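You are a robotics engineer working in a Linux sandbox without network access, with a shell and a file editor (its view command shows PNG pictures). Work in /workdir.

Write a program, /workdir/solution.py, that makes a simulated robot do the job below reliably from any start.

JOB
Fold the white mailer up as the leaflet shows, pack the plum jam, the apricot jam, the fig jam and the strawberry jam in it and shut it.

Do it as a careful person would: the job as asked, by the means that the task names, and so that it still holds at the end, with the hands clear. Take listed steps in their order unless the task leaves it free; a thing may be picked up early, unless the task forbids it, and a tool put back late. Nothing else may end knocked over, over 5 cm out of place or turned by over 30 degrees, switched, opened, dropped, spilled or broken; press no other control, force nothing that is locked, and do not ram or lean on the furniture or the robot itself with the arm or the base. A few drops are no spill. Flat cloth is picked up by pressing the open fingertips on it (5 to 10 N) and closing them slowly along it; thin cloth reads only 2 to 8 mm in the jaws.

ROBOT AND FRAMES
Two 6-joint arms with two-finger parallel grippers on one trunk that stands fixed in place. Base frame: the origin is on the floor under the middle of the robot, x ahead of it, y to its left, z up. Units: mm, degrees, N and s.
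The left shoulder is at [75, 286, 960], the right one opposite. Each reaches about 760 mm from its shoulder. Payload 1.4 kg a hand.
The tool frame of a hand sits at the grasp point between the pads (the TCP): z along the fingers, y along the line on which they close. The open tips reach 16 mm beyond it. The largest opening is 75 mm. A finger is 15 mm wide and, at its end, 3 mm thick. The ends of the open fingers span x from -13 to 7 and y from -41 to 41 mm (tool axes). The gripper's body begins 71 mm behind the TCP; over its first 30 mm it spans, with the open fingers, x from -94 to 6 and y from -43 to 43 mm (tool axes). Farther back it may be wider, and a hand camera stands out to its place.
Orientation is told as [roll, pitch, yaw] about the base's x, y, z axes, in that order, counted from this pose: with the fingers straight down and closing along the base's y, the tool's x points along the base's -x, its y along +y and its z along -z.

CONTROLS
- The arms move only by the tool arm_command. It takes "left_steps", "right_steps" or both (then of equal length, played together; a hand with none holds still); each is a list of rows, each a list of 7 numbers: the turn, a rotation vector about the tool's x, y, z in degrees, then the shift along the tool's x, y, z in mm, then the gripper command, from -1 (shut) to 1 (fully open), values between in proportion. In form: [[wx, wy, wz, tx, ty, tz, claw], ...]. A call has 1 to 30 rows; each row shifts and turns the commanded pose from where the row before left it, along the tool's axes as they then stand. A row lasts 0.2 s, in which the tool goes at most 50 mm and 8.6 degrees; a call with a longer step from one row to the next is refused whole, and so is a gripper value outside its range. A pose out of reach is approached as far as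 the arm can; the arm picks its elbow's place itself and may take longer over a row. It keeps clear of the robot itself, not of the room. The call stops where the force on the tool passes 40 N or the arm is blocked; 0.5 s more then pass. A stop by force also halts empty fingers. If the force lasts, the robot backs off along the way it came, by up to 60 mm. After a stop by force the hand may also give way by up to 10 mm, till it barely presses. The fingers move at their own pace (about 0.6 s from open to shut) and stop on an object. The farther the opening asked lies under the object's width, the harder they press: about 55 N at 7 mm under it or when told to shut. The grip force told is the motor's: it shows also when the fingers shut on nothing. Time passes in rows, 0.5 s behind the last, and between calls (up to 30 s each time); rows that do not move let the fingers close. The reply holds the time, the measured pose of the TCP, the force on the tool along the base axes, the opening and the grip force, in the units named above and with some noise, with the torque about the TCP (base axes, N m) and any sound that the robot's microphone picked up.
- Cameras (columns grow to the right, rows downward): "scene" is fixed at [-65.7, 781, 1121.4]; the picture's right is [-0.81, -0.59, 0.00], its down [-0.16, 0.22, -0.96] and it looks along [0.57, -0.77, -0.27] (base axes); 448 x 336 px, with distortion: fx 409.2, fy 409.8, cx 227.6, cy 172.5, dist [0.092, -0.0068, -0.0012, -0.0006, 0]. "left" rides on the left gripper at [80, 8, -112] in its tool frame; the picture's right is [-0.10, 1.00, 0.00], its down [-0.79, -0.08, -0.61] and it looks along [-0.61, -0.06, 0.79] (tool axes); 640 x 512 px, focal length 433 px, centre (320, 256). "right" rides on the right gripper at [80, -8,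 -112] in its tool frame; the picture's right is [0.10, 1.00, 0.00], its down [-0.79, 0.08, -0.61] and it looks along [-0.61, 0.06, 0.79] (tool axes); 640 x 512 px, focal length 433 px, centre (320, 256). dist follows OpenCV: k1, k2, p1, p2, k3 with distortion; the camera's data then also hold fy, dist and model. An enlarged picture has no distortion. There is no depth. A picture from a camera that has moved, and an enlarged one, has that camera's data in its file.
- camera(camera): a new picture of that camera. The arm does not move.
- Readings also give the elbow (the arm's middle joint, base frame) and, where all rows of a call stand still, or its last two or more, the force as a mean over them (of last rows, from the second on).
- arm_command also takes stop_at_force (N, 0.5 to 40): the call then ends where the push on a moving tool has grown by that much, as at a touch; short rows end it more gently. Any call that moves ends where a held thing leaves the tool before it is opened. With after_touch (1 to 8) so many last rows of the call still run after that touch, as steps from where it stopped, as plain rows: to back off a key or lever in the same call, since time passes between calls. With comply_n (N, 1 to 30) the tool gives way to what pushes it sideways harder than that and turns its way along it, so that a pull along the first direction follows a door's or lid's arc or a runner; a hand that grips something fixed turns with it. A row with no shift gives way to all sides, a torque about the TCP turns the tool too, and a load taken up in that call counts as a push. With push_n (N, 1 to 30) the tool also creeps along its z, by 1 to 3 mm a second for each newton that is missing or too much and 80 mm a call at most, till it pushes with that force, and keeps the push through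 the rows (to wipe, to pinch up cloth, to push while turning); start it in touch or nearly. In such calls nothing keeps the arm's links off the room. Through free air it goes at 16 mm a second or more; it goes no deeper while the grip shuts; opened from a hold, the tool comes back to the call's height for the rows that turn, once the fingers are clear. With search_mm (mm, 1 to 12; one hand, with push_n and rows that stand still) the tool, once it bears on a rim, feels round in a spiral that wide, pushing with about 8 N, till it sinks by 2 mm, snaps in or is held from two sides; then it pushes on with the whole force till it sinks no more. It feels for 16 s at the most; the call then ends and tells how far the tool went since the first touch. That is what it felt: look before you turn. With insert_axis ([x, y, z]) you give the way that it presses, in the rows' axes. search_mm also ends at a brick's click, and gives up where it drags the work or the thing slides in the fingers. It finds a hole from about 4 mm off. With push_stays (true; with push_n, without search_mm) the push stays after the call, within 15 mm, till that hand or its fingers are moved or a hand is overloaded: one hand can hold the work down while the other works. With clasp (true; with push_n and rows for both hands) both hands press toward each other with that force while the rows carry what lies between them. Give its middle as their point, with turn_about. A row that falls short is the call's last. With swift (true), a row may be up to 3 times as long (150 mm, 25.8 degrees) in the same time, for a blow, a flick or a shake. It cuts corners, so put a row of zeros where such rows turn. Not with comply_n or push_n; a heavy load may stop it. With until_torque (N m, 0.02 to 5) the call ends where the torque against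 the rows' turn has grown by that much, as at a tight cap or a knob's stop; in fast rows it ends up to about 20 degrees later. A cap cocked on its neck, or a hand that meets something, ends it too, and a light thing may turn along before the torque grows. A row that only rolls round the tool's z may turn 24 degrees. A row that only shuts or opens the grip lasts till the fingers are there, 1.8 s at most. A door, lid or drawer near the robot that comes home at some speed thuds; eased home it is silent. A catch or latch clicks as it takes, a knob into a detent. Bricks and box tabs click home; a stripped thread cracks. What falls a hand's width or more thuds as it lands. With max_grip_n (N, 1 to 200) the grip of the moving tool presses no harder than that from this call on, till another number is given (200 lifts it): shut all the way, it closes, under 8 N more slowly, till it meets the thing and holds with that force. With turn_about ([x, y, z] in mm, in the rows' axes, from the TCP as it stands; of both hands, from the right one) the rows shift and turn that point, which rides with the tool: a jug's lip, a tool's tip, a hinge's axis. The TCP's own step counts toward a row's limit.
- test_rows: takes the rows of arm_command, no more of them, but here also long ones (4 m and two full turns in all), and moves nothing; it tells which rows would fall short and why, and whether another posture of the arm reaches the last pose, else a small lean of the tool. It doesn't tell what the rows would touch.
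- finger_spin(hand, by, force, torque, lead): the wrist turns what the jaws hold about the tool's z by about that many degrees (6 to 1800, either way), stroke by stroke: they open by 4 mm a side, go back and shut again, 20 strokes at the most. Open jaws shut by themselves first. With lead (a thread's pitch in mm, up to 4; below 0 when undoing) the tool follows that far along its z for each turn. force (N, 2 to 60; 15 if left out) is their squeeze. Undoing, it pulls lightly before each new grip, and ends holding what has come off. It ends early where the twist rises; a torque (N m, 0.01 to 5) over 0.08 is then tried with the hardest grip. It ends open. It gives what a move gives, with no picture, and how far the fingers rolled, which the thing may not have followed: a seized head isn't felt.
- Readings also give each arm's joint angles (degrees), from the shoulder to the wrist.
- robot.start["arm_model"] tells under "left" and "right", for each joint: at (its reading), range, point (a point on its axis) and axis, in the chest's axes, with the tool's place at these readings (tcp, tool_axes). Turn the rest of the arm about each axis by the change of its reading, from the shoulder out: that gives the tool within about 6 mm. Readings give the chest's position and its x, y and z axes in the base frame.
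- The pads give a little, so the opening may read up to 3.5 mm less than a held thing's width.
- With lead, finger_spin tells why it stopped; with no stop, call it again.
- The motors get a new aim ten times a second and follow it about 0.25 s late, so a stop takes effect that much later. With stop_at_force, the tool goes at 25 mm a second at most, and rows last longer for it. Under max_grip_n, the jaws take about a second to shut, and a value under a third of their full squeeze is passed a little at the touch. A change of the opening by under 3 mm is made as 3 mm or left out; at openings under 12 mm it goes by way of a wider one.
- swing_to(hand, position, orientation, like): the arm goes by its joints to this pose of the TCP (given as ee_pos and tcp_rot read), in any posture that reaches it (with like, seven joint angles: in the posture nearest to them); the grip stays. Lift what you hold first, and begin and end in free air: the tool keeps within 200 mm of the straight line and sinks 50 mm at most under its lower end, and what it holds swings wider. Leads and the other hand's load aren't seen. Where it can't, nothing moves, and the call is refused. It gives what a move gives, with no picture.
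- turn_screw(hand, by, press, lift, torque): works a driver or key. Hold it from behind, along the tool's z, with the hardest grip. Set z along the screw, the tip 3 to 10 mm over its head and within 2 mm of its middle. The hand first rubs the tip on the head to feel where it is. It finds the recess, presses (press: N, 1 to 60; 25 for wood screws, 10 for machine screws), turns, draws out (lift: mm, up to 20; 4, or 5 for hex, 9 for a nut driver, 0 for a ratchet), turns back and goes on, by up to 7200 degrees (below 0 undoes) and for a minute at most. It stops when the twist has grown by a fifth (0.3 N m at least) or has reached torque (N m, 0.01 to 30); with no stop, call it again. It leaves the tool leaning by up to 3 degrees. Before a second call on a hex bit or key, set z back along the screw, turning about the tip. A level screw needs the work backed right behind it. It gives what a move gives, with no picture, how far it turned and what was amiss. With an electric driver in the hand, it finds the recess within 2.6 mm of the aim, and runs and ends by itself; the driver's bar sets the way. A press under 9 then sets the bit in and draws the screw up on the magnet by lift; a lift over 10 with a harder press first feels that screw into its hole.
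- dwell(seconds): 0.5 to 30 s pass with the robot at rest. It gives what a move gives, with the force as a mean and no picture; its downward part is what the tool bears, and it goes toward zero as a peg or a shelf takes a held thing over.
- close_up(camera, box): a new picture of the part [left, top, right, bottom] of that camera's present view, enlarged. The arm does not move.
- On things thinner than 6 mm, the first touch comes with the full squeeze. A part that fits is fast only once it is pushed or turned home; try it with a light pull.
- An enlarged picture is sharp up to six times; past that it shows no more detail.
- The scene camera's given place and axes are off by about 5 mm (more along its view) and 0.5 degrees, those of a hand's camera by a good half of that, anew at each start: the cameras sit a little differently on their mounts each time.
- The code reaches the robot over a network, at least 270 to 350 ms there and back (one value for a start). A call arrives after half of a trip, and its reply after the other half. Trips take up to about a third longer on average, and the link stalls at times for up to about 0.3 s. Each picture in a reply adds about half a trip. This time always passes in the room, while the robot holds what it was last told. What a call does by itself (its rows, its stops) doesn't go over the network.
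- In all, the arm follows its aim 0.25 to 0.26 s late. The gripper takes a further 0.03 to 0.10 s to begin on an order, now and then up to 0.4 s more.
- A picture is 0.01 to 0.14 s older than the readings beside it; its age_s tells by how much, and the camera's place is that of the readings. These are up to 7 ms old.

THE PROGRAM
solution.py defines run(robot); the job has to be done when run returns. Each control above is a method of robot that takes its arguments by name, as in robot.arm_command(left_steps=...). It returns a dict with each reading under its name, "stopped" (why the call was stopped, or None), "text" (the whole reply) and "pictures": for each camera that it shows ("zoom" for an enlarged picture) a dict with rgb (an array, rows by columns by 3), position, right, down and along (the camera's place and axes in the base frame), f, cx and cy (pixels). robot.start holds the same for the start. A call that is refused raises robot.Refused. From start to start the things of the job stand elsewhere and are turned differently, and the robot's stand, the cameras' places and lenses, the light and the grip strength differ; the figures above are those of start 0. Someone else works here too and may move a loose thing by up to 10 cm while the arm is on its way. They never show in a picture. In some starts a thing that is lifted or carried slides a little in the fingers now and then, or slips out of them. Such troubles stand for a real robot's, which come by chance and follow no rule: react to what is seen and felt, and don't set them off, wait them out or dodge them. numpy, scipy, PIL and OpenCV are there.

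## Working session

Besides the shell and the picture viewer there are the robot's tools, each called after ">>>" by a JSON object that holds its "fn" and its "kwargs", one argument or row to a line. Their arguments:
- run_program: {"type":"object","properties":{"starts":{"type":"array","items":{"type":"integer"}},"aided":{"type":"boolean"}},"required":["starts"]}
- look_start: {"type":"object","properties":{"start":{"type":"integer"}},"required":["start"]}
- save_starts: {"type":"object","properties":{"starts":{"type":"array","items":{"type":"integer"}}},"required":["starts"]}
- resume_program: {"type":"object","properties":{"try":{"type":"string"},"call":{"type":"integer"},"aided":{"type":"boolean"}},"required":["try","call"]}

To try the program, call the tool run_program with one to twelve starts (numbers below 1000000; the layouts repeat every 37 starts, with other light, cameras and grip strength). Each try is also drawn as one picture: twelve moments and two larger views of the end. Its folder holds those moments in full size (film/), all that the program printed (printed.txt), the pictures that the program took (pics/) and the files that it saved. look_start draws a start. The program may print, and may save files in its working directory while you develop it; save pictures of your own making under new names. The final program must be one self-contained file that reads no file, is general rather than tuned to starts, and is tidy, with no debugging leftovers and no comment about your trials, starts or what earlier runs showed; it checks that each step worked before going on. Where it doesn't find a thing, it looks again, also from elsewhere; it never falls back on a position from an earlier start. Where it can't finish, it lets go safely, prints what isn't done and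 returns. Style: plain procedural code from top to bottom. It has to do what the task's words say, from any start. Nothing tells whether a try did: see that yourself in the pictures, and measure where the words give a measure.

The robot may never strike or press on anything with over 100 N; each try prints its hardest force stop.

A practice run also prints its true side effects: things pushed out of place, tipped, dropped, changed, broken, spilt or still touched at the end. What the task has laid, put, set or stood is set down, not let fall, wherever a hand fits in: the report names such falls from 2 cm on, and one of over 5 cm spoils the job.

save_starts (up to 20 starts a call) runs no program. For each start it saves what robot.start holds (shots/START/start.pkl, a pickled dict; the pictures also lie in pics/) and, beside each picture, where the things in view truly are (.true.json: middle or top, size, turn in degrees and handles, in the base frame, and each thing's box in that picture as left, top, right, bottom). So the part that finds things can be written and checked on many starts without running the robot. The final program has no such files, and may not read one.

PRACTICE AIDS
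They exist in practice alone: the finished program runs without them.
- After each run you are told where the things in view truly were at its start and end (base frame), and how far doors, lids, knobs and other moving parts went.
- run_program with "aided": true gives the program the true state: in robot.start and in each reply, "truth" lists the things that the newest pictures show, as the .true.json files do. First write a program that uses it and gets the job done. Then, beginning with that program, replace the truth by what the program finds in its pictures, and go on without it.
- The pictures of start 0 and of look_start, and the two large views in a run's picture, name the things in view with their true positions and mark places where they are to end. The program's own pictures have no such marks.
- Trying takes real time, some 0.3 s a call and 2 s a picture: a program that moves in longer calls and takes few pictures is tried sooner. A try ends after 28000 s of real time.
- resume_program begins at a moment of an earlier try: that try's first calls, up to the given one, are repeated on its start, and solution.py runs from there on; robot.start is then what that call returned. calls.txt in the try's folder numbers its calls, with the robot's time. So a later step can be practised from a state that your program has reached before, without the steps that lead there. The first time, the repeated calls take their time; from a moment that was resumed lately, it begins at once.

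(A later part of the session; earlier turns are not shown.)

>>> {"fn": "run_program", "kwargs": {
  "starts": [290,291,292,293,294,295,296,297,298,299,300,301]
}}

```text
start 290: the program ran to its end; ended at 1300 s after 484 calls; force stops 0; side effects: none; picture: runs/122_start290/film.png
truly, at the start (base frame, mm): white mailer middle [425.0, 186.0, 771.0], turned -100.0 degrees; plum jam middle [605.0, -75.0, 799.0], turned 178.0 degrees; white mailer inside top [429.0, 185.0, 773.0], turned -100.0 degrees; apricot jam middle [528.0, -55.0, 799.0], turned 154.0 degrees; fig jam middle [508.0, -133.0, 799.0], turned 178.0 degrees; strawberry jam middle [585.0, -153.0, 799.0], turned 154.0 degrees; white mailer front wall middle [337.0, 201.0, 771.0], turned to -0.0 degrees (shut 90.0, open 0.0); white mailer right front ear middle [319.0, 92.0, 771.0], turned to -0.0 degrees (shut 90.0, open 0.0); white mailer right outer wall middle [404.0, 67.0, 771.0], turned to -0.0 degrees (shut 90.0, open 0.0); white mailer left front ear middle [357.0, 310.0, 771.0], turned to -0.0 degrees (shut 90.0, open 0.0); white mailer right wall top middle [398.0, 33.0, 771.0], turned to 0.0 degrees (shut 90.0, open 0.0); white mailer right inner wall middle [392.0, -1.0, 771.0], turned to 0.0 degrees (shut 90.0, open 0.0); white mailer left outer wall middle [445.0, 304.0, 771.0], turned to -0.0 degrees (shut 90.0, open 0.0); white mailer back wall middle [513.0, 170.0, 771.0], turned to -0.0 degrees (shut 90.0, open 0.0); white mailer right back ear middle [492.0, 62.0, 771.0], turned to 0.0 degrees (shut 90.0, open 0.0); white mailer left wall top middle [451.0, 338.0, 771.0], turned to 0.0 degrees (shut 90.0, open 0.0)
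truly, at the end (base frame, mm): white mailer left wall top middle [390.0, 166.0, 835.0], turned to 89.7 degrees (shut 90.0, open 0.0); white mailer left lid wing middle [398.0, 163.0, 809.0], turned to 89.1 degrees (shut 90.0, open 0.0); white mailer lid middle [466.0, 126.0, 832.0], turned to 91.5 degrees (shut 90.0, open 0.0); white mailer left outer wall middle [387.0, 168.0, 803.0], turned to 89.6 degrees (shut 90.0, open 0.0); white mailer back wall middle [492.0, 176.0, 803.0], turned to 90.9 degrees (shut 90.0, open 0.0); white mailer tuck flap middle [439.0, 77.0, 802.0], turned to 88.1 degrees (shut 90.0, open 0.0); white mailer front wall middle [438.0, 75.0, 803.0], turned to 89.3 degrees (shut 90.0, open 0.0); white mailer right wall top middle [540.0, 85.0, 834.0], turned to 91.1 degrees (shut 90.0, open 0.0); white mailer right lid wing middle [533.0, 90.0, 809.0], turned to 90.1 degrees (shut 90.0, open 0.0); white mailer right inner wall middle [537.0, 87.0, 803.0], turned to 88.3 degrees (shut 90.0, open 0.0); white mailer right outer wall middle [543.0, 83.0, 803.0], turned to 89.6 degrees (shut 90.0, open 0.0); jam tray middle [557.0, -104.0, 776.0], turned 166.0 degrees
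truly, parts that move: white mailer front wall turns from 90 (shut) to 0 (open) degrees: -0 at the start, -0 to 155.3 on the way, 89.3 at the end; white mailer right front ear turns from 90 (shut) to 0 (open) degrees: -0 at the start, -51.1 to 165.7 on the way, 89.5 at the end; white mailer right outer wall turns from 90 (shut) to 0 (open) degrees: -0 at the start, -0.3 to 90.4 on the way, 89.6 at the end; white mailer left front ear turns from 90 (shut) to 0 (open) degrees: -0 at the start, -51.1 to 164.5 on the way, 89.5 at the end; white mailer right wall top turns from 90 (shut) to 0 (open) degrees: 0 at the start, -0.1 to 92.4 on the way, 91.1 at the end; white mailer right inner wall turns from 90 (shut) to 0 (open) degrees: 0 at the start, -0.1 to 130.5 on the way, 88.3 at the end; white mailer left outer wall turns from 90 (shut) to 0 (open) degrees: -0 at the start, -0.5 to 90.3 on the way, 89.6 at the end; white mailer back wall turns from 90 (shut) to 0 (open) degrees: -0 at the start, -0.2 to 160.8 on the way, 90.9 at the end

start 291: the program ran to its end; ended at 1310 s after 481 calls; force stops 0; side effects: none; picture: runs/122_start291/film.png
truly, at the start (base frame, mm): white mailer middle [462.0, 110.0, 771.0], turned -72.0 degrees; plum jam middle [559.0, -268.0, 799.0], turned 15.0 degrees; white mailer inside top [466.0, 112.0, 773.0], turned -72.0 degrees; apricot jam middle [639.0, -263.0, 799.0], turned -9.0 degrees; fig jam middle [635.0, -183.0, 799.0], turned 15.0 degrees; strawberry jam middle [555.0, -188.0, 799.0], turned -9.0 degrees; white mailer front wall middle [378.0, 82.0, 771.0], turned to 0.0 degrees (shut 90.0, open 0.0); white mailer right front ear middle [414.0, -22.0, 771.0], turned to -0.0 degrees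 (shut 90.0, open 0.0); white mailer left front ear middle [344.0, 187.0, 771.0], turned to -0.0 degrees (shut 90.0, open 0.0); white mailer right outer wall middle [500.0, -4.0, 771.0], turned to -0.0 degrees (shut 90.0, open 0.0); white mailer left outer wall middle [424.0, 224.0, 771.0], turned to -0.0 degrees (shut 90.0, open 0.0); white mailer right wall top middle [512.0, -37.0, 771.0], turned to 0.0 degrees (shut 90.0, open 0.0); white mailer left wall top middle [413.0, 257.0, 771.0], turned to 0.0 degrees (shut 90.0, open 0.0); white mailer right inner wall middle [522.0, -69.0, 771.0], turned to 0.0 degrees (shut 90.0, open 0.0); jam tray middle [597.0, -226.0, 776.0], turned 3.0 degrees; white mailer left inner wall middle [402.0, 290.0, 771.0], turned to 0.0 degrees (shut 90.0, open 0.0)
truly, at the end (base frame, mm): white mailer left wall top middle [379.0, 132.0, 835.0], turned to 89.1 degrees (shut 90.0, open 0.0); white mailer left lid wing middle [385.0, 128.0, 809.0], turned to 89.1 degrees (shut 90.0, open 0.0); white mailer lid middle [447.0, 82.0, 832.0], turned to 91.5 degrees (shut 90.0, open 0.0); white mailer left outer wall middle [376.0, 134.0, 803.0], turned to 89.6 degrees (shut 90.0, open 0.0); white mailer back wall middle [481.0, 127.0, 803.0], turned to 90.9 degrees (shut 90.0, open 0.0); white mailer tuck flap middle [414.0, 37.0, 802.0], turned to 88.1 degrees (shut 90.0, open 0.0); white mailer front wall middle [412.0, 35.0, 803.0], turned to 89.3 degrees (shut 90.0, open 0.0); white mailer right wall top middle [515.0, 30.0, 834.0], turned to 91.2 degrees (shut 90.0, open 0.0); white mailer right inner wall middle [512.0, 32.0, 803.0], turned to 88.1 degrees (shut 90.0, open 0.0); white mailer right outer wall middle [517.0, 28.0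, 803.0], turned to 89.6 degrees (shut 90.0, open 0.0)
truly, parts that move: white mailer front wall turns from 90 (shut) to 0 (open) degrees: 0 at the start, 0 to 157.3 on the way, 89.3 at the end; white mailer right front ear turns from 90 (shut) to 0 (open) degrees: -0 at the start, -57.2 to 167.7 on the way, 89.5 at the end; white mailer left front ear turns from 90 (shut) to 0 (open) degrees: -0 at the start, -57.2 to 169.6 on the way, 89.5 at the end; white mailer right outer wall turns from 90 (shut) to 0 (open) degrees: -0 at the start, -0.2 to 90.4 on the way, 89.6 at the end; white mailer left outer wall turns from 90 (shut) to 0 (open) degrees: -0 at the start, -0.6 to 90.5 on the way, 89.6 at the end; white mailer right wall top turns from 90 (shut) to 0 (open) degrees: 0 at the start, -0.2 to 92.6 on the way, 91.2 at the end; white mailer left wall top turns from 90 (shut) to 0 (open) degrees: 0 at the start, -0.8 to 91.1 on the way, 89.1 at the end; white mailer right inner wall turns from 90 (shut) to 0 (open) degrees: 0 at the start, 0 to 124.3 on the way, 88.1 at the end

start 292: the program ran to its end; ended at 1358 s after 508 calls; force stops 0; side effects: none; picture: runs/122_start292/film.png
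truly, at the start (base frame, mm): white mailer middle [457.0, 271.0, 771.0], turned -81.0 degrees; plum jam middle [424.0, -187.0, 799.0], turned -50.0 degrees; white mailer inside top [461.0, 271.0, 773.0], turned -81.0 degrees; apricot jam middle [462.0, -258.0, 799.0], turned -74.0 degrees; fig jam middle [532.0, -220.0, 799.0], turned -50.0 degrees; strawberry jam middle [494.0, -149.0, 799.0], turned -74.0 degrees; white mailer right front ear middle [388.0, 148.0, 771.0], turned to -0.0 degrees (shut 90.0, open 0.0); white mailer front wall middle [370.0, 257.0, 771.0], turned to 0.0 degrees (shut 90.0, open 0.0); white mailer right outer wall middle [476.0, 152.0, 771.0], turned to -0.0 degrees (shut 90.0, open 0.0); white mailer right wall top middle [481.0, 118.0, 771.0], turned to 0.0 degrees (shut 90.0, open 0.0); white mailer right inner wall middle [486.0, 84.0, 771.0], turned to 0.0 degrees (shut 90.0, open 0.0); white mailer right back ear middle [561.0, 175.0, 771.0], turned to -0.0 degrees (shut 90.0, open 0.0); white mailer left front ear middle [354.0, 366.0, 771.0], turned to -0.0 degrees (shut 90.0, open 0.0); white mailer back wall middle [546.0, 284.0, 771.0], turned to -0.0 degrees (shut 90.0, open 0.0); white mailer left outer wall middle [439.0, 389.0, 771.0], turned to -0.0 degrees (shut 90.0, open 0.0); jam tray middle [478.0, -203.0, 776.0], turned -62.0 degrees
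truly, at the end (base frame, mm): white mailer left wall top middle [331.0, 163.0, 834.0], turned to 91.1 degrees (shut 90.0, open 0.0); white mailer left lid wing middle [338.0, 159.0, 809.0], turned to 89.2 degrees (shut 90.0, open 0.0); white mailer lid middle [399.0, 112.0, 832.0], turned to 91.5 degrees (shut 90.0, open 0.0); white mailer left inner wall middle [334.0, 161.0, 803.0], turned to 88.3 degrees (shut 90.0, open 0.0); white mailer left outer wall middle [328.0, 165.0, 803.0], turned to 89.6 degrees (shut 90.0, open 0.0); white mailer back wall middle [433.0, 157.0, 803.0], turned to 90.9 degrees (shut 90.0, open 0.0); white mailer tuck flap middle [366.0, 68.0, 802.0], turned to 88.1 degrees (shut 90.0, open 0.0); white mailer front wall middle [364.0, 65.0, 803.0], turned to 89.3 degrees (shut 90.0, open 0.0); white mailer right wall top middle [467.0, 60.0, 835.0], turned to 89.6 degrees (shut 90.0, open 0.0); white mailer right inner wall middle [464.0, 62.0, 804.0], turned to 89.8 degrees (shut 90.0, open 0.0); white mailer right outer wall middle [469.0, 58.0, 803.0], turned to 89.6 degrees (shut 90.0, open 0.0); jam tray middle [478.0, -203.0, 776.0], turned -62.0 degrees
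truly, parts that move: white mailer right front ear turns from 90 (shut) to 0 (open) degrees: -0 at the start, -60.5 to 166.6 on the way, 89.5 at the end; white mailer front wall turns from 90 (shut) to 0 (open) degrees: 0 at the start, 0 to 158.2 on the way, 89.3 at the end; white mailer right outer wall turns from 90 (shut) to 0 (open) degrees: -0 at the start, -0.1 to 90.5 on the way, 89.6 at the end; white mailer right wall top turns from 90 (shut) to 0 (open) degrees: 0 at the start, -0.4 to 91.2 on the way, 89.6 at the end; white mailer right inner wall turns from 90 (shut) to 0 (open) degrees: 0 at the start, 0 to 132.4 on the way, 89.8 at the end; white mailer right back ear turns from 90 (shut) to 0 (open) degrees: -0 at the start, -77 to 172 on the way, 89.5 at the end; white mailer left front ear turns from 90 (shut) to 0 (open) degrees: -0 at the start, -60.5 to 163.6 on the way, 89.5 at the end; white mailer back wall turns from 90 (shut) to 0 (open) degrees: -0 at the start, -1.1 to 160.9 on the way, 90.9 at the end

start 293: the program ran to its end; ended at 840 s after 324 calls; force stops 0; side effects: none; picture: runs/122_start293/film.png
truly, at the start (base frame, mm): white mailer middle [392.0, 271.0, 771.0], turned -66.0 degrees; plum jam middle [596.0, -119.0, 799.0], turned 125.0 degrees; white mailer inside top [395.0, 273.0, 773.0], turned -66.0 degrees; apricot jam middle [565.0, -46.0, 799.0], turned 101.0 degrees; fig jam middle [492.0, -77.0, 799.0], turned 125.0 degrees; strawberry jam middle [523.0, -150.0, 799.0], turned 101.0 degrees; white mailer front wall middle [310.0, 236.0, 771.0], turned to 0.0 degrees (shut 90.0, open 0.0); white mailer right front ear middle [355.0, 135.0, 771.0], turned to -0.0 degrees (shut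 90.0, open 0.0); white mailer right outer wall middle [440.0, 161.0, 771.0], turned to -0.0 degrees (shut 90.0, open 0.0); white mailer right wall top middle [454.0, 129.0, 771.0], turned to -0.0 degrees (shut 90.0, open 0.0); white mailer left front ear middle [267.0, 337.0, 771.0], turned to -0.0 degrees (shut 90.0, open 0.0); white mailer right inner wall middle [467.0, 97.0, 771.0], turned to -0.0 degrees (shut 90.0, open 0.0); white mailer back wall middle [474.0, 306.0, 771.0], turned to -0.0 degrees (shut 90.0, open 0.0); white mailer left outer wall middle [344.0, 381.0, 771.0], turned to -0.0 degrees (shut 90.0, open 0.0); white mailer right back ear middle [516.0, 205.0, 771.0], turned to -0.0 degrees (shut 90.0, open 0.0); white mailer left wall top middle [330.0, 413.0, 771.0], turned to 0.0 degrees (shut 90.0, open 0.0)
truly, at the end (base frame, mm): white mailer middle [385.0, 291.0, 772.0], turned -19.0 degrees; plum jam middle [598.0, -123.0, 799.0], turned 128.0 degrees; white mailer inside top [386.0, 294.0, 773.0], turned -19.0 degrees; apricot jam middle [564.0, -50.0, 799.0], turned 103.0 degrees; fig jam middle [492.0, -85.0, 799.0], turned 127.0 degrees; strawberry jam middle [526.0, -157.0, 799.0], turned 103.0 degrees; white mailer front wall middle [356.0, 207.0, 772.0], turned to 0.0 degrees (shut 90.0, open 0.0); white mailer right front ear middle [461.0, 172.0, 772.0], turned to 0.7 degrees (shut 90.0, open 0.0); white mailer left front ear middle [252.0, 244.0, 772.0], turned to 0.7 degrees (shut 90.0, open 0.0); white mailer right outer wall middle [499.0, 252.0, 772.0], turned to 0.0 degrees (shut 90.0, open 0.0); white mailer right wall top middle [532.0, 241.0, 772.0], turned to -0.2 degrees (shut 90.0, open 0.0); white mailer left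 outer wall middle [272.0, 330.0, 772.0], turned to 0.0 degrees (shut 90.0, open 0.0); white mailer right inner wall middle [560.0, 231.0, 787.0], turned to 29.3 degrees (shut 90.0, open 0.0); white mailer back wall middle [414.0, 375.0, 772.0], turned to -0.0 degrees (shut 90.0, open 0.0); white mailer left wall top middle [239.0, 341.0, 772.0], turned to -0.0 degrees (shut 90.0, open 0.0); white mailer right back ear middle [518.0, 338.0, 772.0], turned to 0.4 degrees (shut 90.0, open 0.0)
truly, parts that move: white mailer front wall turns from 90 (shut) to 0 (open) degrees: 0 at the start, -0.1 to 12.4 on the way, 0 at the end; white mailer right front ear turns from 90 (shut) to 0 (open) degrees: -0 at the start, -0 to 0.9 on the way, 0.7 at the end; white mailer right outer wall turns from 90 (shut) to 0 (open) degrees: -0 at the start, -1.5 to 0.6 on the way, 0 at the end; white mailer right wall top turns from 90 (shut) to 0 (open) degrees: -0 at the start, -4.2 to 1 on the way, -0.2 at the end; white mailer left front ear turns from 90 (shut) to 0 (open) degrees: -0 at the start, -0 to 1 on the way, 0.7 at the end; white mailer right inner wall turns from 90 (shut) to 0 (open) degrees: -0 at the start, -0 to 62.4 on the way, 29.3 at the end; white mailer back wall turns from 90 (shut) to 0 (open) degrees: -0 at the start, -0.2 to 0.5 on the way, -0 at the end; white mailer left outer wall turns from 90 (shut) to 0 (open) degrees: -0 at the start, -1.6 to 0.7 on the way, 0 at the end
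Stopped because a flap could not be raised. Not done: folding the mailer up, packing the jars, shutting the lid.

start 294: the program ran to its end; ended at 1300 s after 481 calls; force stops 1, the hardest at 40 N; side effects: none; picture: runs/122_start294/film.png
truly, at the start (base frame, mm): white mailer middle [388.0, 149.0, 771.0], turned -86.0 degrees; plum jam middle [497.0, -108.0, 799.0], turned -120.0 degrees; white mailer inside top [392.0, 149.0, 773.0], turned -86.0 degrees; apricot jam middle [443.0, -167.0, 799.0], turned -144.0 degrees; fig jam middle [502.0, -221.0, 799.0], turned -120.0 degrees; strawberry jam middle [556.0, -162.0, 799.0], turned -144.0 degrees; white mailer front wall middle [300.0, 142.0, 771.0], turned to 0.0 degrees (shut 90.0, open 0.0); white mailer right front ear middle [309.0, 32.0, 771.0], turned to -0.0 degrees (shut 90.0, open 0.0); white mailer right outer wall middle [397.0, 29.0, 771.0], turned to -0.0 degrees (shut 90.0, open 0.0); white mailer left front ear middle [293.0, 252.0, 771.0], turned to -0.0 degrees (shut 90.0, open 0.0); white mailer right wall top middle [400.0, -6.0, 771.0], turned to 0.0 degrees (shut 90.0, open 0.0); white mailer left outer wall middle [379.0, 268.0, 771.0], turned to -0.0 degrees (shut 90.0, open 0.0); white mailer back wall middle [477.0, 155.0, 771.0], turned to -0.0 degrees (shut 90.0, open 0.0); jam tray middle [499.0, -164.0, 776.0], turned -132.0 degrees; white mailer right inner wall middle [402.0, -40.0, 771.0], turned to 0.0 degrees (shut 90.0, open 0.0); white mailer right back ear middle [484.0, 45.0, 771.0], turned to 0.0 degrees (shut 90.0, open 0.0)
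truly, at the end (base frame, mm): white mailer left wall top middle [329.0, 146.0, 835.0], turned to 89.8 degrees (shut 90.0, open 0.0); white mailer left lid wing middle [336.0, 142.0, 809.0], turned to 89.1 degrees (shut 90.0, open 0.0); white mailer lid middle [397.0, 93.0, 832.0], turned to 91.5 degrees (shut 90.0, open 0.0); white mailer left inner wall middle [332.0, 143.0, 804.0], turned to 89.5 degrees (shut 90.0, open 0.0); white mailer left outer wall middle [327.0, 148.0, 803.0], turned to 89.6 degrees (shut 90.0, open 0.0); white mailer back wall middle [432.0, 138.0, 803.0], turned to 90.9 degrees (shut 90.0, open 0.0); white mailer tuck flap middle [362.0, 50.0, 802.0], turned to 88.1 degrees (shut 90.0, open 0.0); white mailer front wall middle [360.0, 47.0, 803.0], turned to 89.3 degrees (shut 90.0, open 0.0); white mailer right wall top middle [463.0, 40.0, 834.0], turned to 90.7 degrees (shut 90.0, open 0.0); white mailer right inner wall middle [460.0, 42.0, 803.0], turned to 88.6 degrees (shut 90.0, open 0.0); white mailer right outer wall middle [466.0, 38.0, 803.0], turned to 89.6 degrees (shut 90.0, open 0.0); jam tray middle [499.0, -164.0, 776.0], turned -132.0 degrees
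truly, parts that move: white mailer front wall turns from 90 (shut) to 0 (open) degrees: 0 at the start, 0 to 157.4 on the way, 89.3 at the end; white mailer right front ear turns from 90 (shut) to 0 (open) degrees: -0 at the start, -58.3 to 167.1 on the way, 89.5 at the end; white mailer right outer wall turns from 90 (shut) to 0 (open) degrees: -0 at the start, -0.1 to 90.5 on the way, 89.6 at the end; white mailer left front ear turns from 90 (shut) to 0 (open) degrees: -0 at the start, -58.3 to 166.9 on the way, 89.5 at the end; white mailer right wall top turns from 90 (shut) to 0 (open) degrees: 0 at the start, -0.1 to 92.1 on the way, 90.7 at the end; white mailer left outer wall turns from 90 (shut) to 0 (open) degrees: -0 at the start, -0.4 to 90.4 on the way, 89.6 at the end; white mailer back wall turns from 90 (shut) to 0 (open) degrees: -0 at the start, -0.1 to 160.8 on the way, 90.9 at the end; white mailer right inner wall turns from 90 (shut) to 0 (open) degrees: 0 at the start, 0 to 133.1 on the way, 88.6 at the end

start 295: the program ran to its end; ended at 1336 s after 493 calls; force stops 0; side effects: none; picture: runs/122_start295/film.png
truly, at the start (base frame, mm): white mailer middle [433.0, 240.0, 771.0], turned -105.0 degrees; plum jam middle [481.0, -200.0, 799.0], turned -70.0 degrees; white mailer inside top [437.0, 239.0, 773.0], turned -105.0 degrees; apricot jam middle [492.0, -279.0, 799.0], turned -94.0 degrees; fig jam middle [571.0, -268.0, 799.0], turned -70.0 degrees; strawberry jam middle [560.0, -189.0, 799.0], turned -94.0 degrees; white mailer right front ear middle [320.0, 155.0, 771.0], turned to -0.0 degrees (shut 90.0, open 0.0); white mailer right wall top middle [394.0, 90.0, 771.0], turned to 0.0 degrees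 (shut 90.0, open 0.0); white mailer right outer wall middle [403.0, 124.0, 771.0], turned to -0.0 degrees (shut 90.0, open 0.0); white mailer right inner wall middle [385.0, 57.0, 771.0], turned to 0.0 degrees (shut 90.0, open 0.0); white mailer front wall middle [347.0, 263.0, 771.0], turned to 0.0 degrees (shut 90.0, open 0.0); white mailer right back ear middle [490.0, 111.0, 771.0], turned to 0.0 degrees (shut 90.0, open 0.0); white mailer back wall middle [519.0, 218.0, 771.0], turned to -0.0 degrees (shut 90.0, open 0.0); white mailer left front ear middle [376.0, 369.0, 771.0], turned to -0.0 degrees (shut 90.0, open 0.0); white mailer right lid wing middle [579.0, 99.0, 771.0], turned to 0.0 degrees (shut 90.0, open 0.0); white mailer left outer wall middle [463.0, 356.0, 771.0], turned to -0.0 degrees (shut 90.0, open 0.0)
truly, at the end (base frame, mm): white mailer left wall top middle [322.0, 154.0, 835.0], turned to 89.9 degrees (shut 90.0, open 0.0); white mailer left lid wing middle [329.0, 150.0, 809.0], turned to 89.1 degrees (shut 90.0, open 0.0); white mailer lid middle [389.0, 101.0, 832.0], turned to 91.5 degrees (shut 90.0, open 0.0); white mailer left outer wall middle [320.0, 156.0, 803.0], turned to 89.6 degrees (shut 90.0, open 0.0); white mailer back wall middle [425.0, 145.0, 803.0], turned to 90.9 degrees (shut 90.0, open 0.0); white mailer tuck flap middle [355.0, 58.0, 802.0], turned to 88.1 degrees (shut 90.0, open 0.0); white mailer front wall middle [353.0, 56.0, 803.0], turned to 89.3 degrees (shut 90.0, open 0.0); white mailer right wall top middle [455.0, 47.0, 834.0], turned to 91.1 degrees (shut 90.0, open 0.0); white mailer right inner wall middle [452.0, 50.0, 803.0], turned to 88.3 degrees (shut 90.0, open 0.0); white mailer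 right outer wall middle [458.0, 45.0, 803.0], turned to 89.6 degrees (shut 90.0, open 0.0); jam tray middle [526.0, -234.0, 776.0], turned -82.0 degrees
truly, parts that move: white mailer right front ear turns from 90 (shut) to 0 (open) degrees: -0 at the start, -54.4 to 166.5 on the way, 89.5 at the end; white mailer right wall top turns from 90 (shut) to 0 (open) degrees: 0 at the start, -0.1 to 92.5 on the way, 91.1 at the end; white mailer right outer wall turns from 90 (shut) to 0 (open) degrees: -0 at the start, -0.3 to 90.6 on the way, 89.6 at the end; white mailer right inner wall turns from 90 (shut) to 0 (open) degrees: 0 at the start, 0 to 120.2 on the way, 88.3 at the end; white mailer front wall turns from 90 (shut) to 0 (open) degrees: 0 at the start, 0 to 156.2 on the way, 89.3 at the end; white mailer right back ear turns from 90 (shut) to 0 (open) degrees: 0 at the start, -77.9 to 172 on the way, 89.5 at the end; white mailer back wall turns from 90 (shut) to 0 (open) degrees: -0 at the start, -0.2 to 161.2 on the way, 90.9 at the end; white mailer left front ear turns from 90 (shut) to 0 (open) degrees: -0 at the start, -54.4 to 164.9 on the way, 89.5 at the end

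start 296: the program ran to its end; ended at 1412 s after 514 calls; force stops 2, the hardest at 41 N; side effects: none; picture: runs/122_start296/film.png
truly, at the start (base frame, mm): white mailer middle [382.0, 237.0, 771.0], turned -131.0 degrees; plum jam middle [530.0, -301.0, 799.0], turned 123.0 degrees; white mailer inside top [386.0, 234.0, 773.0], turned -131.0 degrees; apricot jam middle [502.0, -226.0, 799.0], turned 99.0 degrees; fig jam middle [427.0, -255.0, 799.0], turned 123.0 degrees; strawberry jam middle [456.0, -330.0, 799.0], turned 99.0 degrees; white mailer right inner wall middle [259.0, 93.0, 771.0], turned to 0.0 degrees (shut 90.0, open 0.0); white mailer right wall top middle [282.0, 119.0, 771.0], turned to -0.0 degrees (shut 90.0, open 0.0); white mailer right outer wall middle [304.0, 146.0, 771.0], turned to -0.0 degrees (shut 90.0, open 0.0); white mailer right back ear middle [377.0, 96.0, 771.0], turned to -0.0 degrees (shut 90.0, open 0.0); white mailer right front ear middle [244.0, 210.0, 771.0], turned to -0.0 degrees (shut 90.0, open 0.0); white mailer right lid wing middle [451.0, 46.0, 771.0], turned to 0.0 degrees (shut 90.0, open 0.0); white mailer back wall middle [450.0, 179.0, 771.0], turned to -0.0 degrees (shut 90.0, open 0.0); white mailer front wall middle [315.0, 295.0, 771.0], turned to 0.0 degrees (shut 90.0, open 0.0); white mailer lid middle [516.0, 122.0, 771.0], turned to 0.0 degrees (shut 90.0, open 0.0); jam tray middle [479.0, -278.0, 776.0], turned 111.0 degrees
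truly, at the end (base frame, mm): white mailer left wall top middle [354.0, 152.0, 835.0], turned to 88.6 degrees (shut 90.0, open 0.0); white mailer left lid wing middle [360.0, 148.0, 809.0], turned to 89.1 degrees (shut 90.0, open 0.0); white mailer lid middle [419.0, 98.0, 832.0], turned to 91.5 degrees (shut 90.0, open 0.0); white mailer left outer wall middle [351.0, 154.0, 803.0], turned to 89.6 degrees (shut 90.0, open 0.0); white mailer back wall middle [456.0, 141.0, 803.0], turned to 90.9 degrees (shut 90.0, open 0.0); white mailer tuck flap middle [384.0, 55.0, 802.0], turned to 88.1 degrees (shut 90.0, open 0.0); white mailer front wall middle [382.0, 53.0, 803.0], turned to 89.3 degrees (shut 90.0, open 0.0); white mailer right wall top middle [485.0, 43.0, 835.0], turned to 89.7 degrees (shut 90.0, open 0.0); white mailer right inner wall middle [482.0, 45.0, 804.0], turned to 89.7 degrees (shut 90.0, open 0.0); white mailer right outer wall middle [487.0, 41.0, 803.0], turned to 89.6 degrees (shut 90.0, open 0.0); jam tray middle [479.0, -278.0, 776.0], turned 111.0 degrees; mailer leaflet middle [816.0, 140.0, 903.0], turned -85.0 degrees
truly, parts that move: white mailer right inner wall turns from 90 (shut) to 0 (open) degrees: 0 at the start, 0 to 131.9 on the way, 89.7 at the end; white mailer right wall top turns from 90 (shut) to 0 (open) degrees: -0 at the start, -0.1 to 91.1 on the way, 89.7 at the end; white mailer right outer wall turns from 90 (shut) to 0 (open) degrees: -0 at the start, -0.1 to 90.5 on the way, 89.6 at the end; white mailer right back ear turns from 90 (shut) to 0 (open) degrees: -0 at the start, -76.4 to 172 on the way, 89.5 at the end; white mailer right front ear turns from 90 (shut) to 0 (open) degrees: -0 at the start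, -60 to 166.2 on the way, 89.5 at the end; white mailer right lid wing turns from 90 (shut) to 0 (open) degrees: 0 at the start, 0 to 164.8 on the way, 92.3 at the end; white mailer back wall turns from 90 (shut) to 0 (open) degrees: -0 at the start, -0.2 to 160.7 on the way, 90.9 at the end; white mailer front wall turns from 90 (shut) to 0 (open) degrees: 0 at the start, 0 to 158.1 on the way, 89.3 at the end

start 297: the program ran to its end; ended at 1339 s after 497 calls; force stops 0; side effects: none; picture: runs/122_start297/film.png
truly, at the start (base frame, mm): white mailer middle [315.0, 119.0, 771.0], turned -90.0 degrees; plum jam middle [465.0, -314.0, 799.0], turned -174.0 degrees; white mailer inside top [319.0, 119.0, 773.0], turned -90.0 degrees; apricot jam middle [386.0, -305.0, 799.0], turned 162.0 degrees; fig jam middle [377.0, -385.0, 799.0], turned -174.0 degrees; strawberry jam middle [457.0, -393.0, 799.0], turned 162.0 degrees; white mailer right outer wall middle [315.0, -1.0, 771.0], turned to -0.0 degrees (shut 90.0, open 0.0); white mailer right front ear middle [227.0, 9.0, 771.0], turned to -0.0 degrees (shut 90.0, open 0.0); white mailer right wall top middle [315.0, -36.0, 771.0], turned to -0.0 degrees (shut 90.0, open 0.0); white mailer right inner wall middle [315.0, -70.0, 771.0], turned to 0.0 degrees (shut 90.0, open 0.0); white mailer front wall middle [226.0, 119.0, 771.0], turned to 0.0 degrees (shut 90.0, open 0.0); white mailer right back ear middle [402.0, 9.0, 771.0], turned to -0.0 degrees (shut 90.0, open 0.0); white mailer back wall middle [404.0, 119.0, 771.0], turned to -0.0 degrees (shut 90.0, open 0.0); white mailer right lid wing middle [492.0, 19.0, 771.0], turned to 0.0 degrees (shut 90.0, open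 0.0); white mailer left front ear middle [227.0, 230.0, 771.0], turned to -0.0 degrees (shut 90.0, open 0.0); white mailer left outer wall middle [315.0, 239.0, 771.0], turned to -0.0 degrees (shut 90.0, open 0.0)
truly, at the end (base frame, mm): white mailer middle [398.0, 102.0, 771.0], turned -43.0 degrees; white mailer left wall top middle [336.0, 159.0, 834.0], turned to 90.7 degrees (shut 90.0, open 0.0); white mailer left lid wing middle [342.0, 155.0, 809.0], turned to 89.1 degrees (shut 90.0, open 0.0); white mailer lid middle [399.0, 102.0, 832.0], turned to 91.5 degrees (shut 90.0, open 0.0); white mailer left outer wall middle [333.0, 162.0, 803.0], turned to 89.6 degrees (shut 90.0, open 0.0); white mailer back wall middle [437.0, 144.0, 803.0], turned to 90.9 degrees (shut 90.0, open 0.0); white mailer tuck flap middle [361.0, 61.0, 802.0], turned to 88.1 degrees (shut 90.0, open 0.0); white mailer front wall middle [359.0, 59.0, 803.0], turned to 89.3 degrees (shut 90.0, open 0.0); white mailer right wall top middle [461.0, 44.0, 835.0], turned to 88.6 degrees (shut 90.0, open 0.0); white mailer right lid wing middle [456.0, 50.0, 809.0], turned to 90.3 degrees (shut 90.0, open 0.0); white mailer right inner wall middle [458.0, 47.0, 804.0], turned to 90.7 degrees (shut 90.0, open 0.0); white mailer right outer wall middle [463.0, 42.0, 803.0], turned to 89.6 degrees (shut 90.0, open 0.0); jam tray middle [421.0, -349.0, 776.0], turned 174.0 degrees; mailer leaflet middle [740.0, 46.0, 903.0], turned -98.0 degrees
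truly, parts that move: white mailer right outer wall turns from 90 (shut) to 0 (open) degrees: -0 at the start, -0.2 to 90.4 on the way, 89.6 at the end; white mailer right front ear turns from 90 (shut) to 0 (open) degrees: -0 at the start, -58.2 to 167.1 on the way, 89.5 at the end; white mailer right wall top turns from 90 (shut) to 0 (open) degrees: -0 at the start, -0 to 90.3 on the way, 88.6 at the end; white mailer right inner wall turns from 90 (shut) to 0 (open) degrees: 0 at the start, 0 to 123.6 on the way, 90.7 at the end; white mailer front wall turns from 90 (shut) to 0 (open) degrees: 0 at the start, 0 to 157.2 on the way, 89.3 at the end; white mailer right back ear turns from 90 (shut) to 0 (open) degrees: -0 at the start, -40.5 to 172 on the way, 89.5 at the end; white mailer back wall turns from 90 (shut) to 0 (open) degrees: -0 at the start, -0.1 to 161 on the way, 90.9 at the end; white mailer right lid wing turns from 90 (shut) to 0 (open) degrees: 0 at the start, 0 to 166.7 on the way, 90.3 at the end

start 298: the program ran to its end; ended at 1341 s after 491 calls; force stops 1, the hardest at 44 N; side effects: none; picture: runs/122_start298/film.png
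truly, at the start (base frame, mm): white mailer middle [453.0, 226.0, 771.0], turned -94.0 degrees; plum jam middle [527.0, -218.0, 799.0], turned 12.0 degrees; white mailer inside top [457.0, 226.0, 773.0], turned -94.0 degrees; apricot jam middle [607.0, -218.0, 799.0], turned -12.0 degrees; fig jam middle [607.0, -138.0, 799.0], turned 12.0 degrees; strawberry jam middle [527.0, -138.0, 799.0], turned -12.0 degrees; white mailer right front ear middle [358.0, 122.0, 771.0], turned to -0.0 degrees (shut 90.0, open 0.0); white mailer front wall middle [365.0, 232.0, 771.0], turned to 0.0 degrees (shut 90.0, open 0.0); white mailer right outer wall middle [445.0, 106.0, 771.0], turned to -0.0 degrees (shut 90.0, open 0.0); white mailer right wall top middle [443.0, 71.0, 771.0], turned to 0.0 degrees (shut 90.0, open 0.0); white mailer right inner wall middle [440.0, 37.0, 771.0], turned to 0.0 degrees (shut 90.0, open 0.0); white mailer left front ear middle [373.0, 342.0, 771.0], turned to -0.0 degrees (shut 90.0, open 0.0); white mailer right back ear middle [533.0, 110.0, 771.0], turned to -0.0 degrees (shut 90.0, open 0.0); white mailer back wall middle [542.0, 220.0, 771.0], turned to -0.0 degrees (shut 90.0, open 0.0); white mailer left outer wall middle [461.0, 345.0, 771.0], turned to -0.0 degrees (shut 90.0, open 0.0); white mailer left wall top middle [464.0, 380.0, 771.0], turned to 0.0 degrees (shut 90.0, open 0.0)
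truly, at the end (base frame, mm): white mailer middle [400.0, 105.0, 771.0], turned -34.0 degrees; white mailer left wall top middle [330.0, 153.0, 835.0], turned to 90.1 degrees (shut 90.0, open 0.0); white mailer left lid wing middle [337.0, 149.0, 809.0], turned to 89.1 degrees (shut 90.0, open 0.0); white mailer lid middle [400.0, 105.0, 832.0], turned to 91.5 degrees (shut 90.0, open 0.0); white mailer left outer wall middle [327.0, 155.0, 803.0], turned to 89.6 degrees (shut 90.0, open 0.0); white mailer back wall middle [432.0, 152.0, 803.0], turned to 90.9 degrees (shut 90.0, open 0.0); white mailer tuck flap middle [369.0, 59.0, 802.0], turned to 88.1 degrees (shut 90.0, open 0.0); white mailer front wall middle [367.0, 57.0, 803.0], turned to 89.3 degrees (shut 90.0, open 0.0); white mailer right wall top middle [470.0, 57.0, 835.0], turned to 89.6 degrees (shut 90.0, open 0.0); white mailer right lid wing middle [464.0, 62.0, 809.0], turned to 89.4 degrees (shut 90.0, open 0.0); white mailer right inner wall middle [467.0, 59.0, 804.0], turned to 89.7 degrees (shut 90.0, open 0.0); white mailer right outer wall middle [473.0, 55.0, 803.0], turned to 89.6 degrees (shut 90.0, open 0.0)
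truly, parts that move: white mailer right front ear turns from 90 (shut) to 0 (open) degrees: -0 at the start, -58.8 to 165.8 on the way, 89.5 at the end; white mailer front wall turns from 90 (shut) to 0 (open) degrees: 0 at the start, 0 to 157.6 on the way, 89.3 at the end; white mailer right outer wall turns from 90 (shut) to 0 (open) degrees: -0 at the start, -0.2 to 90.5 on the way, 89.6 at the end; white mailer right wall top turns from 90 (shut) to 0 (open) degrees: 0 at the start, -0.6 to 91 on the way, 89.6 at the end; white mailer right inner wall turns from 90 (shut) to 0 (open) degrees: 0 at the start, 0 to 122.8 on the way, 89.7 at the end; white mailer left front ear turns from 90 (shut) to 0 (open) degrees: -0 at the start, -58.8 to 164.1 on the way, 89.5 at the end; white mailer right back ear turns from 90 (shut) to 0 (open) degrees: -0 at the start, -40.7 to 172 on the way, 89.5 at the end; white mailer back wall turns from 90 (shut) to 0 (open) degrees: -0 at the start, -0.2 to 161 on the way, 90.9 at the end

start 299: the program ran to its end; ended at 1314 s after 492 calls; force stops 0; side effects: none; picture: runs/122_start299/film.png
truly, at the start (base frame, mm): white mailer middle [463.0, 234.0, 771.0], turned -116.0 degrees; plum jam middle [458.0, -146.0, 799.0], turned -77.0 degrees; white mailer inside top [466.0, 232.0, 773.0], turned -116.0 degrees; apricot jam middle [459.0, -226.0, 799.0], turned -101.0 degrees; fig jam middle [539.0, -225.0, 799.0], turned -77.0 degrees; strawberry jam middle [538.0, -145.0, 799.0], turned -101.0 degrees; white mailer right front ear middle [335.0, 173.0, 771.0], turned to -0.0 degrees (shut 90.0, open 0.0); white mailer right wall top middle [394.0, 95.0, 771.0], turned to 0.0 degrees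 (shut 90.0, open 0.0); white mailer right outer wall middle [410.0, 126.0, 771.0], turned to -0.0 degrees (shut 90.0, open 0.0); white mailer right inner wall middle [379.0, 64.0, 771.0], turned to 0.0 degrees (shut 90.0, open 0.0); white mailer front wall middle [383.0, 273.0, 771.0], turned to 0.0 degrees (shut 90.0, open 0.0); white mailer right back ear middle [493.0, 96.0, 771.0], turned to 0.0 degrees (shut 90.0, open 0.0); white mailer back wall middle [543.0, 194.0, 771.0], turned to -0.0 degrees (shut 90.0, open 0.0); white mailer left front ear middle [433.0, 371.0, 771.0], turned to -0.0 degrees (shut 90.0, open 0.0); white mailer right lid wing middle [577.0, 65.0, 771.0], turned to 0.0 degrees (shut 90.0, open 0.0); white mailer left outer wall middle [516.0, 341.0, 771.0], turned to -0.0 degrees (shut 90.0, open 0.0)
truly, at the end (base frame, mm): white mailer left wall top middle [327.0, 145.0, 835.0], turned to 89.1 degrees (shut 90.0, open 0.0); white mailer left lid wing middle [334.0, 141.0, 809.0], turned to 89.1 degrees (shut 90.0, open 0.0); white mailer lid middle [394.0, 92.0, 832.0], turned to 91.3 degrees (shut 90.0, open 0.0); white mailer left outer wall middle [325.0, 147.0, 803.0], turned to 89.6 degrees (shut 90.0, open 0.0); white mailer back wall middle [429.0, 136.0, 803.0], turned to 91.1 degrees (shut 90.0, open 0.0); white mailer tuck flap middle [360.0, 49.0, 802.0], turned to 88.3 degrees (shut 90.0, open 0.0); white mailer front wall middle [358.0, 46.0, 803.0], turned to 89.3 degrees (shut 90.0, open 0.0); white mailer right wall top middle [460.0, 39.0, 835.0], turned to 90.2 degrees (shut 90.0, open 0.0); white mailer right inner wall middle [457.0, 41.0, 803.0], turned to 89.1 degrees (shut 90.0, open 0.0); white mailer right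 outer wall middle [463.0, 36.0, 803.0], turned to 89.6 degrees (shut 90.0, open 0.0); jam tray middle [498.0, -185.0, 776.0], turned -89.0 degrees
truly, parts that move: white mailer right front ear turns from 90 (shut) to 0 (open) degrees: -0 at the start, -58.9 to 166.3 on the way, 89.5 at the end; white mailer right wall top turns from 90 (shut) to 0 (open) degrees: 0 at the start, -0.1 to 91.7 on the way, 90.2 at the end; white mailer right outer wall turns from 90 (shut) to 0 (open) degrees: -0 at the start, -0.2 to 90.4 on the way, 89.6 at the end; white mailer right inner wall turns from 90 (shut) to 0 (open) degrees: 0 at the start, 0 to 129.6 on the way, 89.1 at the end; white mailer front wall turns from 90 (shut) to 0 (open) degrees: 0 at the start, 0 to 157.8 on the way, 89.3 at the end; white mailer right back ear turns from 90 (shut) to 0 (open) degrees: 0 at the start, -76.7 to 172 on the way, 89.5 at the end; white mailer back wall turns from 90 (shut) to 0 (open) degrees: -0 at the start, -0.2 to 160.8 on the way, 91.1 at the end; white mailer left front ear turns from 90 (shut) to 0 (open) degrees: -0 at the start, -58.9 to 166.3 on the way, 89.5 at the end

start 300: the program ran to its end; ended at 1259 s after 474 calls; force stops 0; side effects: none; picture: runs/122_start300/film.png
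truly, at the start (base frame, mm): white mailer middle [437.0, 175.0, 771.0], turned -82.0 degrees; plum jam middle [591.0, -141.0, 799.0], turned -127.0 degrees; white mailer inside top [441.0, 175.0, 773.0], turned -82.0 degrees; apricot jam middle [530.0, -194.0, 799.0], turned -151.0 degrees; fig jam middle [583.0, -254.0, 799.0], turned -127.0 degrees; strawberry jam middle [643.0, -201.0, 799.0], turned -151.0 degrees; white mailer right front ear middle [366.0, 52.0, 771.0], turned to -0.0 degrees (shut 90.0, open 0.0); white mailer front wall middle [349.0, 162.0, 771.0], turned to 0.0 degrees (shut 90.0, open 0.0); white mailer right outer wall middle [454.0, 56.0, 771.0], turned to -0.0 degrees (shut 90.0, open 0.0); white mailer left front ear middle [334.0, 271.0, 771.0], turned to -0.0 degrees (shut 90.0, open 0.0); white mailer right wall top middle [459.0, 21.0, 771.0], turned to 0.0 degrees (shut 90.0, open 0.0); white mailer right inner wall middle [465.0, -12.0, 771.0], turned to 0.0 degrees (shut 90.0, open 0.0); white mailer left outer wall middle [419.0, 293.0, 771.0], turned to -0.0 degrees (shut 90.0, open 0.0); white mailer right back ear middle [540.0, 78.0, 771.0], turned to 0.0 degrees (shut 90.0, open 0.0); white mailer back wall middle [525.0, 188.0, 771.0], turned to -0.0 degrees (shut 90.0, open 0.0); white mailer left wall top middle [414.0, 328.0, 771.0], turned to 0.0 degrees (shut 90.0, open 0.0)
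truly, at the end (base frame, mm): white mailer middle [442.0, 91.0, 771.0], turned -40.0 degrees; white mailer left wall top middle [377.0, 145.0, 835.0], turned to 89.3 degrees (shut 90.0, open 0.0); white mailer left lid wing middle [383.0, 141.0, 809.0], turned to 89.1 degrees (shut 90.0, open 0.0); white mailer lid middle [442.0, 91.0, 832.0], turned to 91.5 degrees (shut 90.0, open 0.0); white mailer left outer wall middle [374.0, 148.0, 803.0], turned to 89.6 degrees (shut 90.0, open 0.0); white mailer back wall middle [479.0, 134.0, 803.0], turned to 90.9 degrees (shut 90.0, open 0.0); white mailer tuck flap middle [407.0, 49.0, 802.0], turned to 88.1 degrees (shut 90.0, open 0.0); white mailer front wall middle [405.0, 46.0, 803.0], turned to 89.3 degrees (shut 90.0, open 0.0); white mailer right wall top middle [507.0, 36.0, 834.0], turned to 91.9 degrees (shut 90.0, open 0.0); white mailer right inner wall middle [504.0, 38.0, 803.0], turned to 87.5 degrees (shut 90.0, open 0.0); white mailer right outer wall middle [510.0, 34.0, 803.0], turned to 89.6 degrees (shut 90.0, open 0.0); jam tray middle [587.0, -197.0, 776.0], turned -139.0 degrees
truly, parts that move: white mailer right front ear turns from 90 (shut) to 0 (open) degrees: -0 at the start, -51.9 to 167.1 on the way, 89.5 at the end; white mailer front wall turns from 90 (shut) to 0 (open) degrees: 0 at the start, 0 to 155.5 on the way, 89.3 at the end; white mailer right outer wall turns from 90 (shut) to 0 (open) degrees: -0 at the start, -0.2 to 90.4 on the way, 89.6 at the end; white mailer left front ear turns from 90 (shut) to 0 (open) degrees: -0 at the start, -51.9 to 167.3 on the way, 89.5 at the end; white mailer right wall top turns from 90 (shut) to 0 (open) degrees: 0 at the start, -0.2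 to 93.4 on the way, 91.9 at the end; white mailer right inner wall turns from 90 (shut) to 0 (open) degrees: 0 at the start, 0 to 131.3 on the way, 87.5 at the end; white mailer left outer wall turns from 90 (shut) to 0 (open) degrees: -0 at the start, -1.4 to 90 on the way, 89.6 at the end; white mailer right back ear turns from 90 (shut) to 0 (open) degrees: 0 at the start, -40.7 to 172 on the way, 89.5 at the end

start 301: the program ran to its end; ended at 1350 s after 491 calls; force stops 0; side effects: none; picture: runs/122_start301/film.png
truly, at the start (base frame, mm): white mailer middle [453.0, 264.0, 771.0], turned -88.0 degrees; plum jam middle [400.0, -58.0, 799.0], turned -105.0 degrees; white mailer inside top [457.0, 264.0, 773.0], turned -88.0 degrees; apricot jam middle [364.0, -130.0, 799.0], turned -129.0 degrees; fig jam middle [436.0, -166.0, 799.0], turned -105.0 degrees; strawberry jam middle [472.0, -94.0, 799.0], turned -129.0 degrees; white mailer right front ear middle [370.0, 150.0, 771.0], turned to -0.0 degrees (shut 90.0, open 0.0); jam tray middle [418.0, -112.0, 776.0], turned -117.0 degrees; white mailer front wall middle [364.0, 260.0, 771.0], turned to 0.0 degrees (shut 90.0, open 0.0); white mailer right outer wall middle [458.0, 144.0, 771.0], turned to -0.0 degrees (shut 90.0, open 0.0); white mailer right wall top middle [459.0, 109.0, 771.0], turned to 0.0 degrees (shut 90.0, open 0.0); white mailer right inner wall middle [461.0, 75.0, 771.0], turned to 0.0 degrees (shut 90.0, open 0.0); white mailer left front ear middle [361.0, 370.0, 771.0], turned to -0.0 degrees (shut 90.0, open 0.0); white mailer right back ear middle [545.0, 157.0, 771.0], turned to -0.0 degrees (shut 90.0, open 0.0); white mailer back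 wall middle [542.0, 267.0, 771.0], turned to -0.0 degrees (shut 90.0, open 0.0); white mailer left outer wall middle [448.0, 384.0, 771.0], turned to -0.0 degrees (shut 90.0, open 0.0)
truly, at the end (base frame, mm): white mailer left wall top middle [347.0, 162.0, 835.0], turned to 89.1 degrees (shut 90.0, open 0.0); white mailer left lid wing middle [354.0, 158.0, 809.0], turned to 89.1 degrees (shut 90.0, open 0.0); white mailer lid middle [415.0, 111.0, 832.0], turned to 91.5 degrees (shut 90.0, open 0.0); white mailer left outer wall middle [344.0, 164.0, 803.0], turned to 89.6 degrees (shut 90.0, open 0.0); white mailer back wall middle [449.0, 155.0, 803.0], turned to 90.9 degrees (shut 90.0, open 0.0); white mailer tuck flap middle [381.0, 67.0, 802.0], turned to 88.1 degrees (shut 90.0, open 0.0); white mailer front wall middle [379.0, 64.0, 803.0], turned to 89.3 degrees (shut 90.0, open 0.0); white mailer right wall top middle [482.0, 58.0, 834.0], turned to 90.9 degrees (shut 90.0, open 0.0); white mailer right inner wall middle [479.0, 61.0, 803.0], turned to 88.5 degrees (shut 90.0, open 0.0); white mailer right outer wall middle [485.0, 56.0, 803.0], turned to 89.6 degrees (shut 90.0, open 0.0); jam tray middle [418.0, -112.0, 776.0], turned -117.0 degrees
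truly, parts that move: white mailer right front ear turns from 90 (shut) to 0 (open) degrees: -0 at the start, -60.6 to 166.2 on the way, 89.5 at the end; white mailer front wall turns from 90 (shut) to 0 (open) degrees: 0 at the start, 0 to 158.2 on the way, 89.3 at the end; white mailer right outer wall turns from 90 (shut) to 0 (open) degrees: -0 at the start, -0.2 to 90.4 on the way, 89.6 at the end; white mailer right wall top turns from 90 (shut) to 0 (open) degrees: 0 at the start, -0.1 to 92.3 on the way, 90.9 at the end; white mailer right inner wall turns from 90 (shut) to 0 (open) degrees: 0 at the start, 0 to 131.5 on the way, 88.5 at the end; white mailer left front ear turns from 90 (shut) to 0 (open) degrees: -0 at the start, -60.6 to 166.7 on the way, 89.5 at the end; white mailer right back ear turns from 90 (shut) to 0 (open) degrees: -0 at the start, -77.5 to 162.9 on the way, 89.5 at the end; white mailer back wall turns from 90 (shut) to 0 (open) degrees: -0 at the start, -0.2 to 161.1 on the way, 90.9 at the end
```

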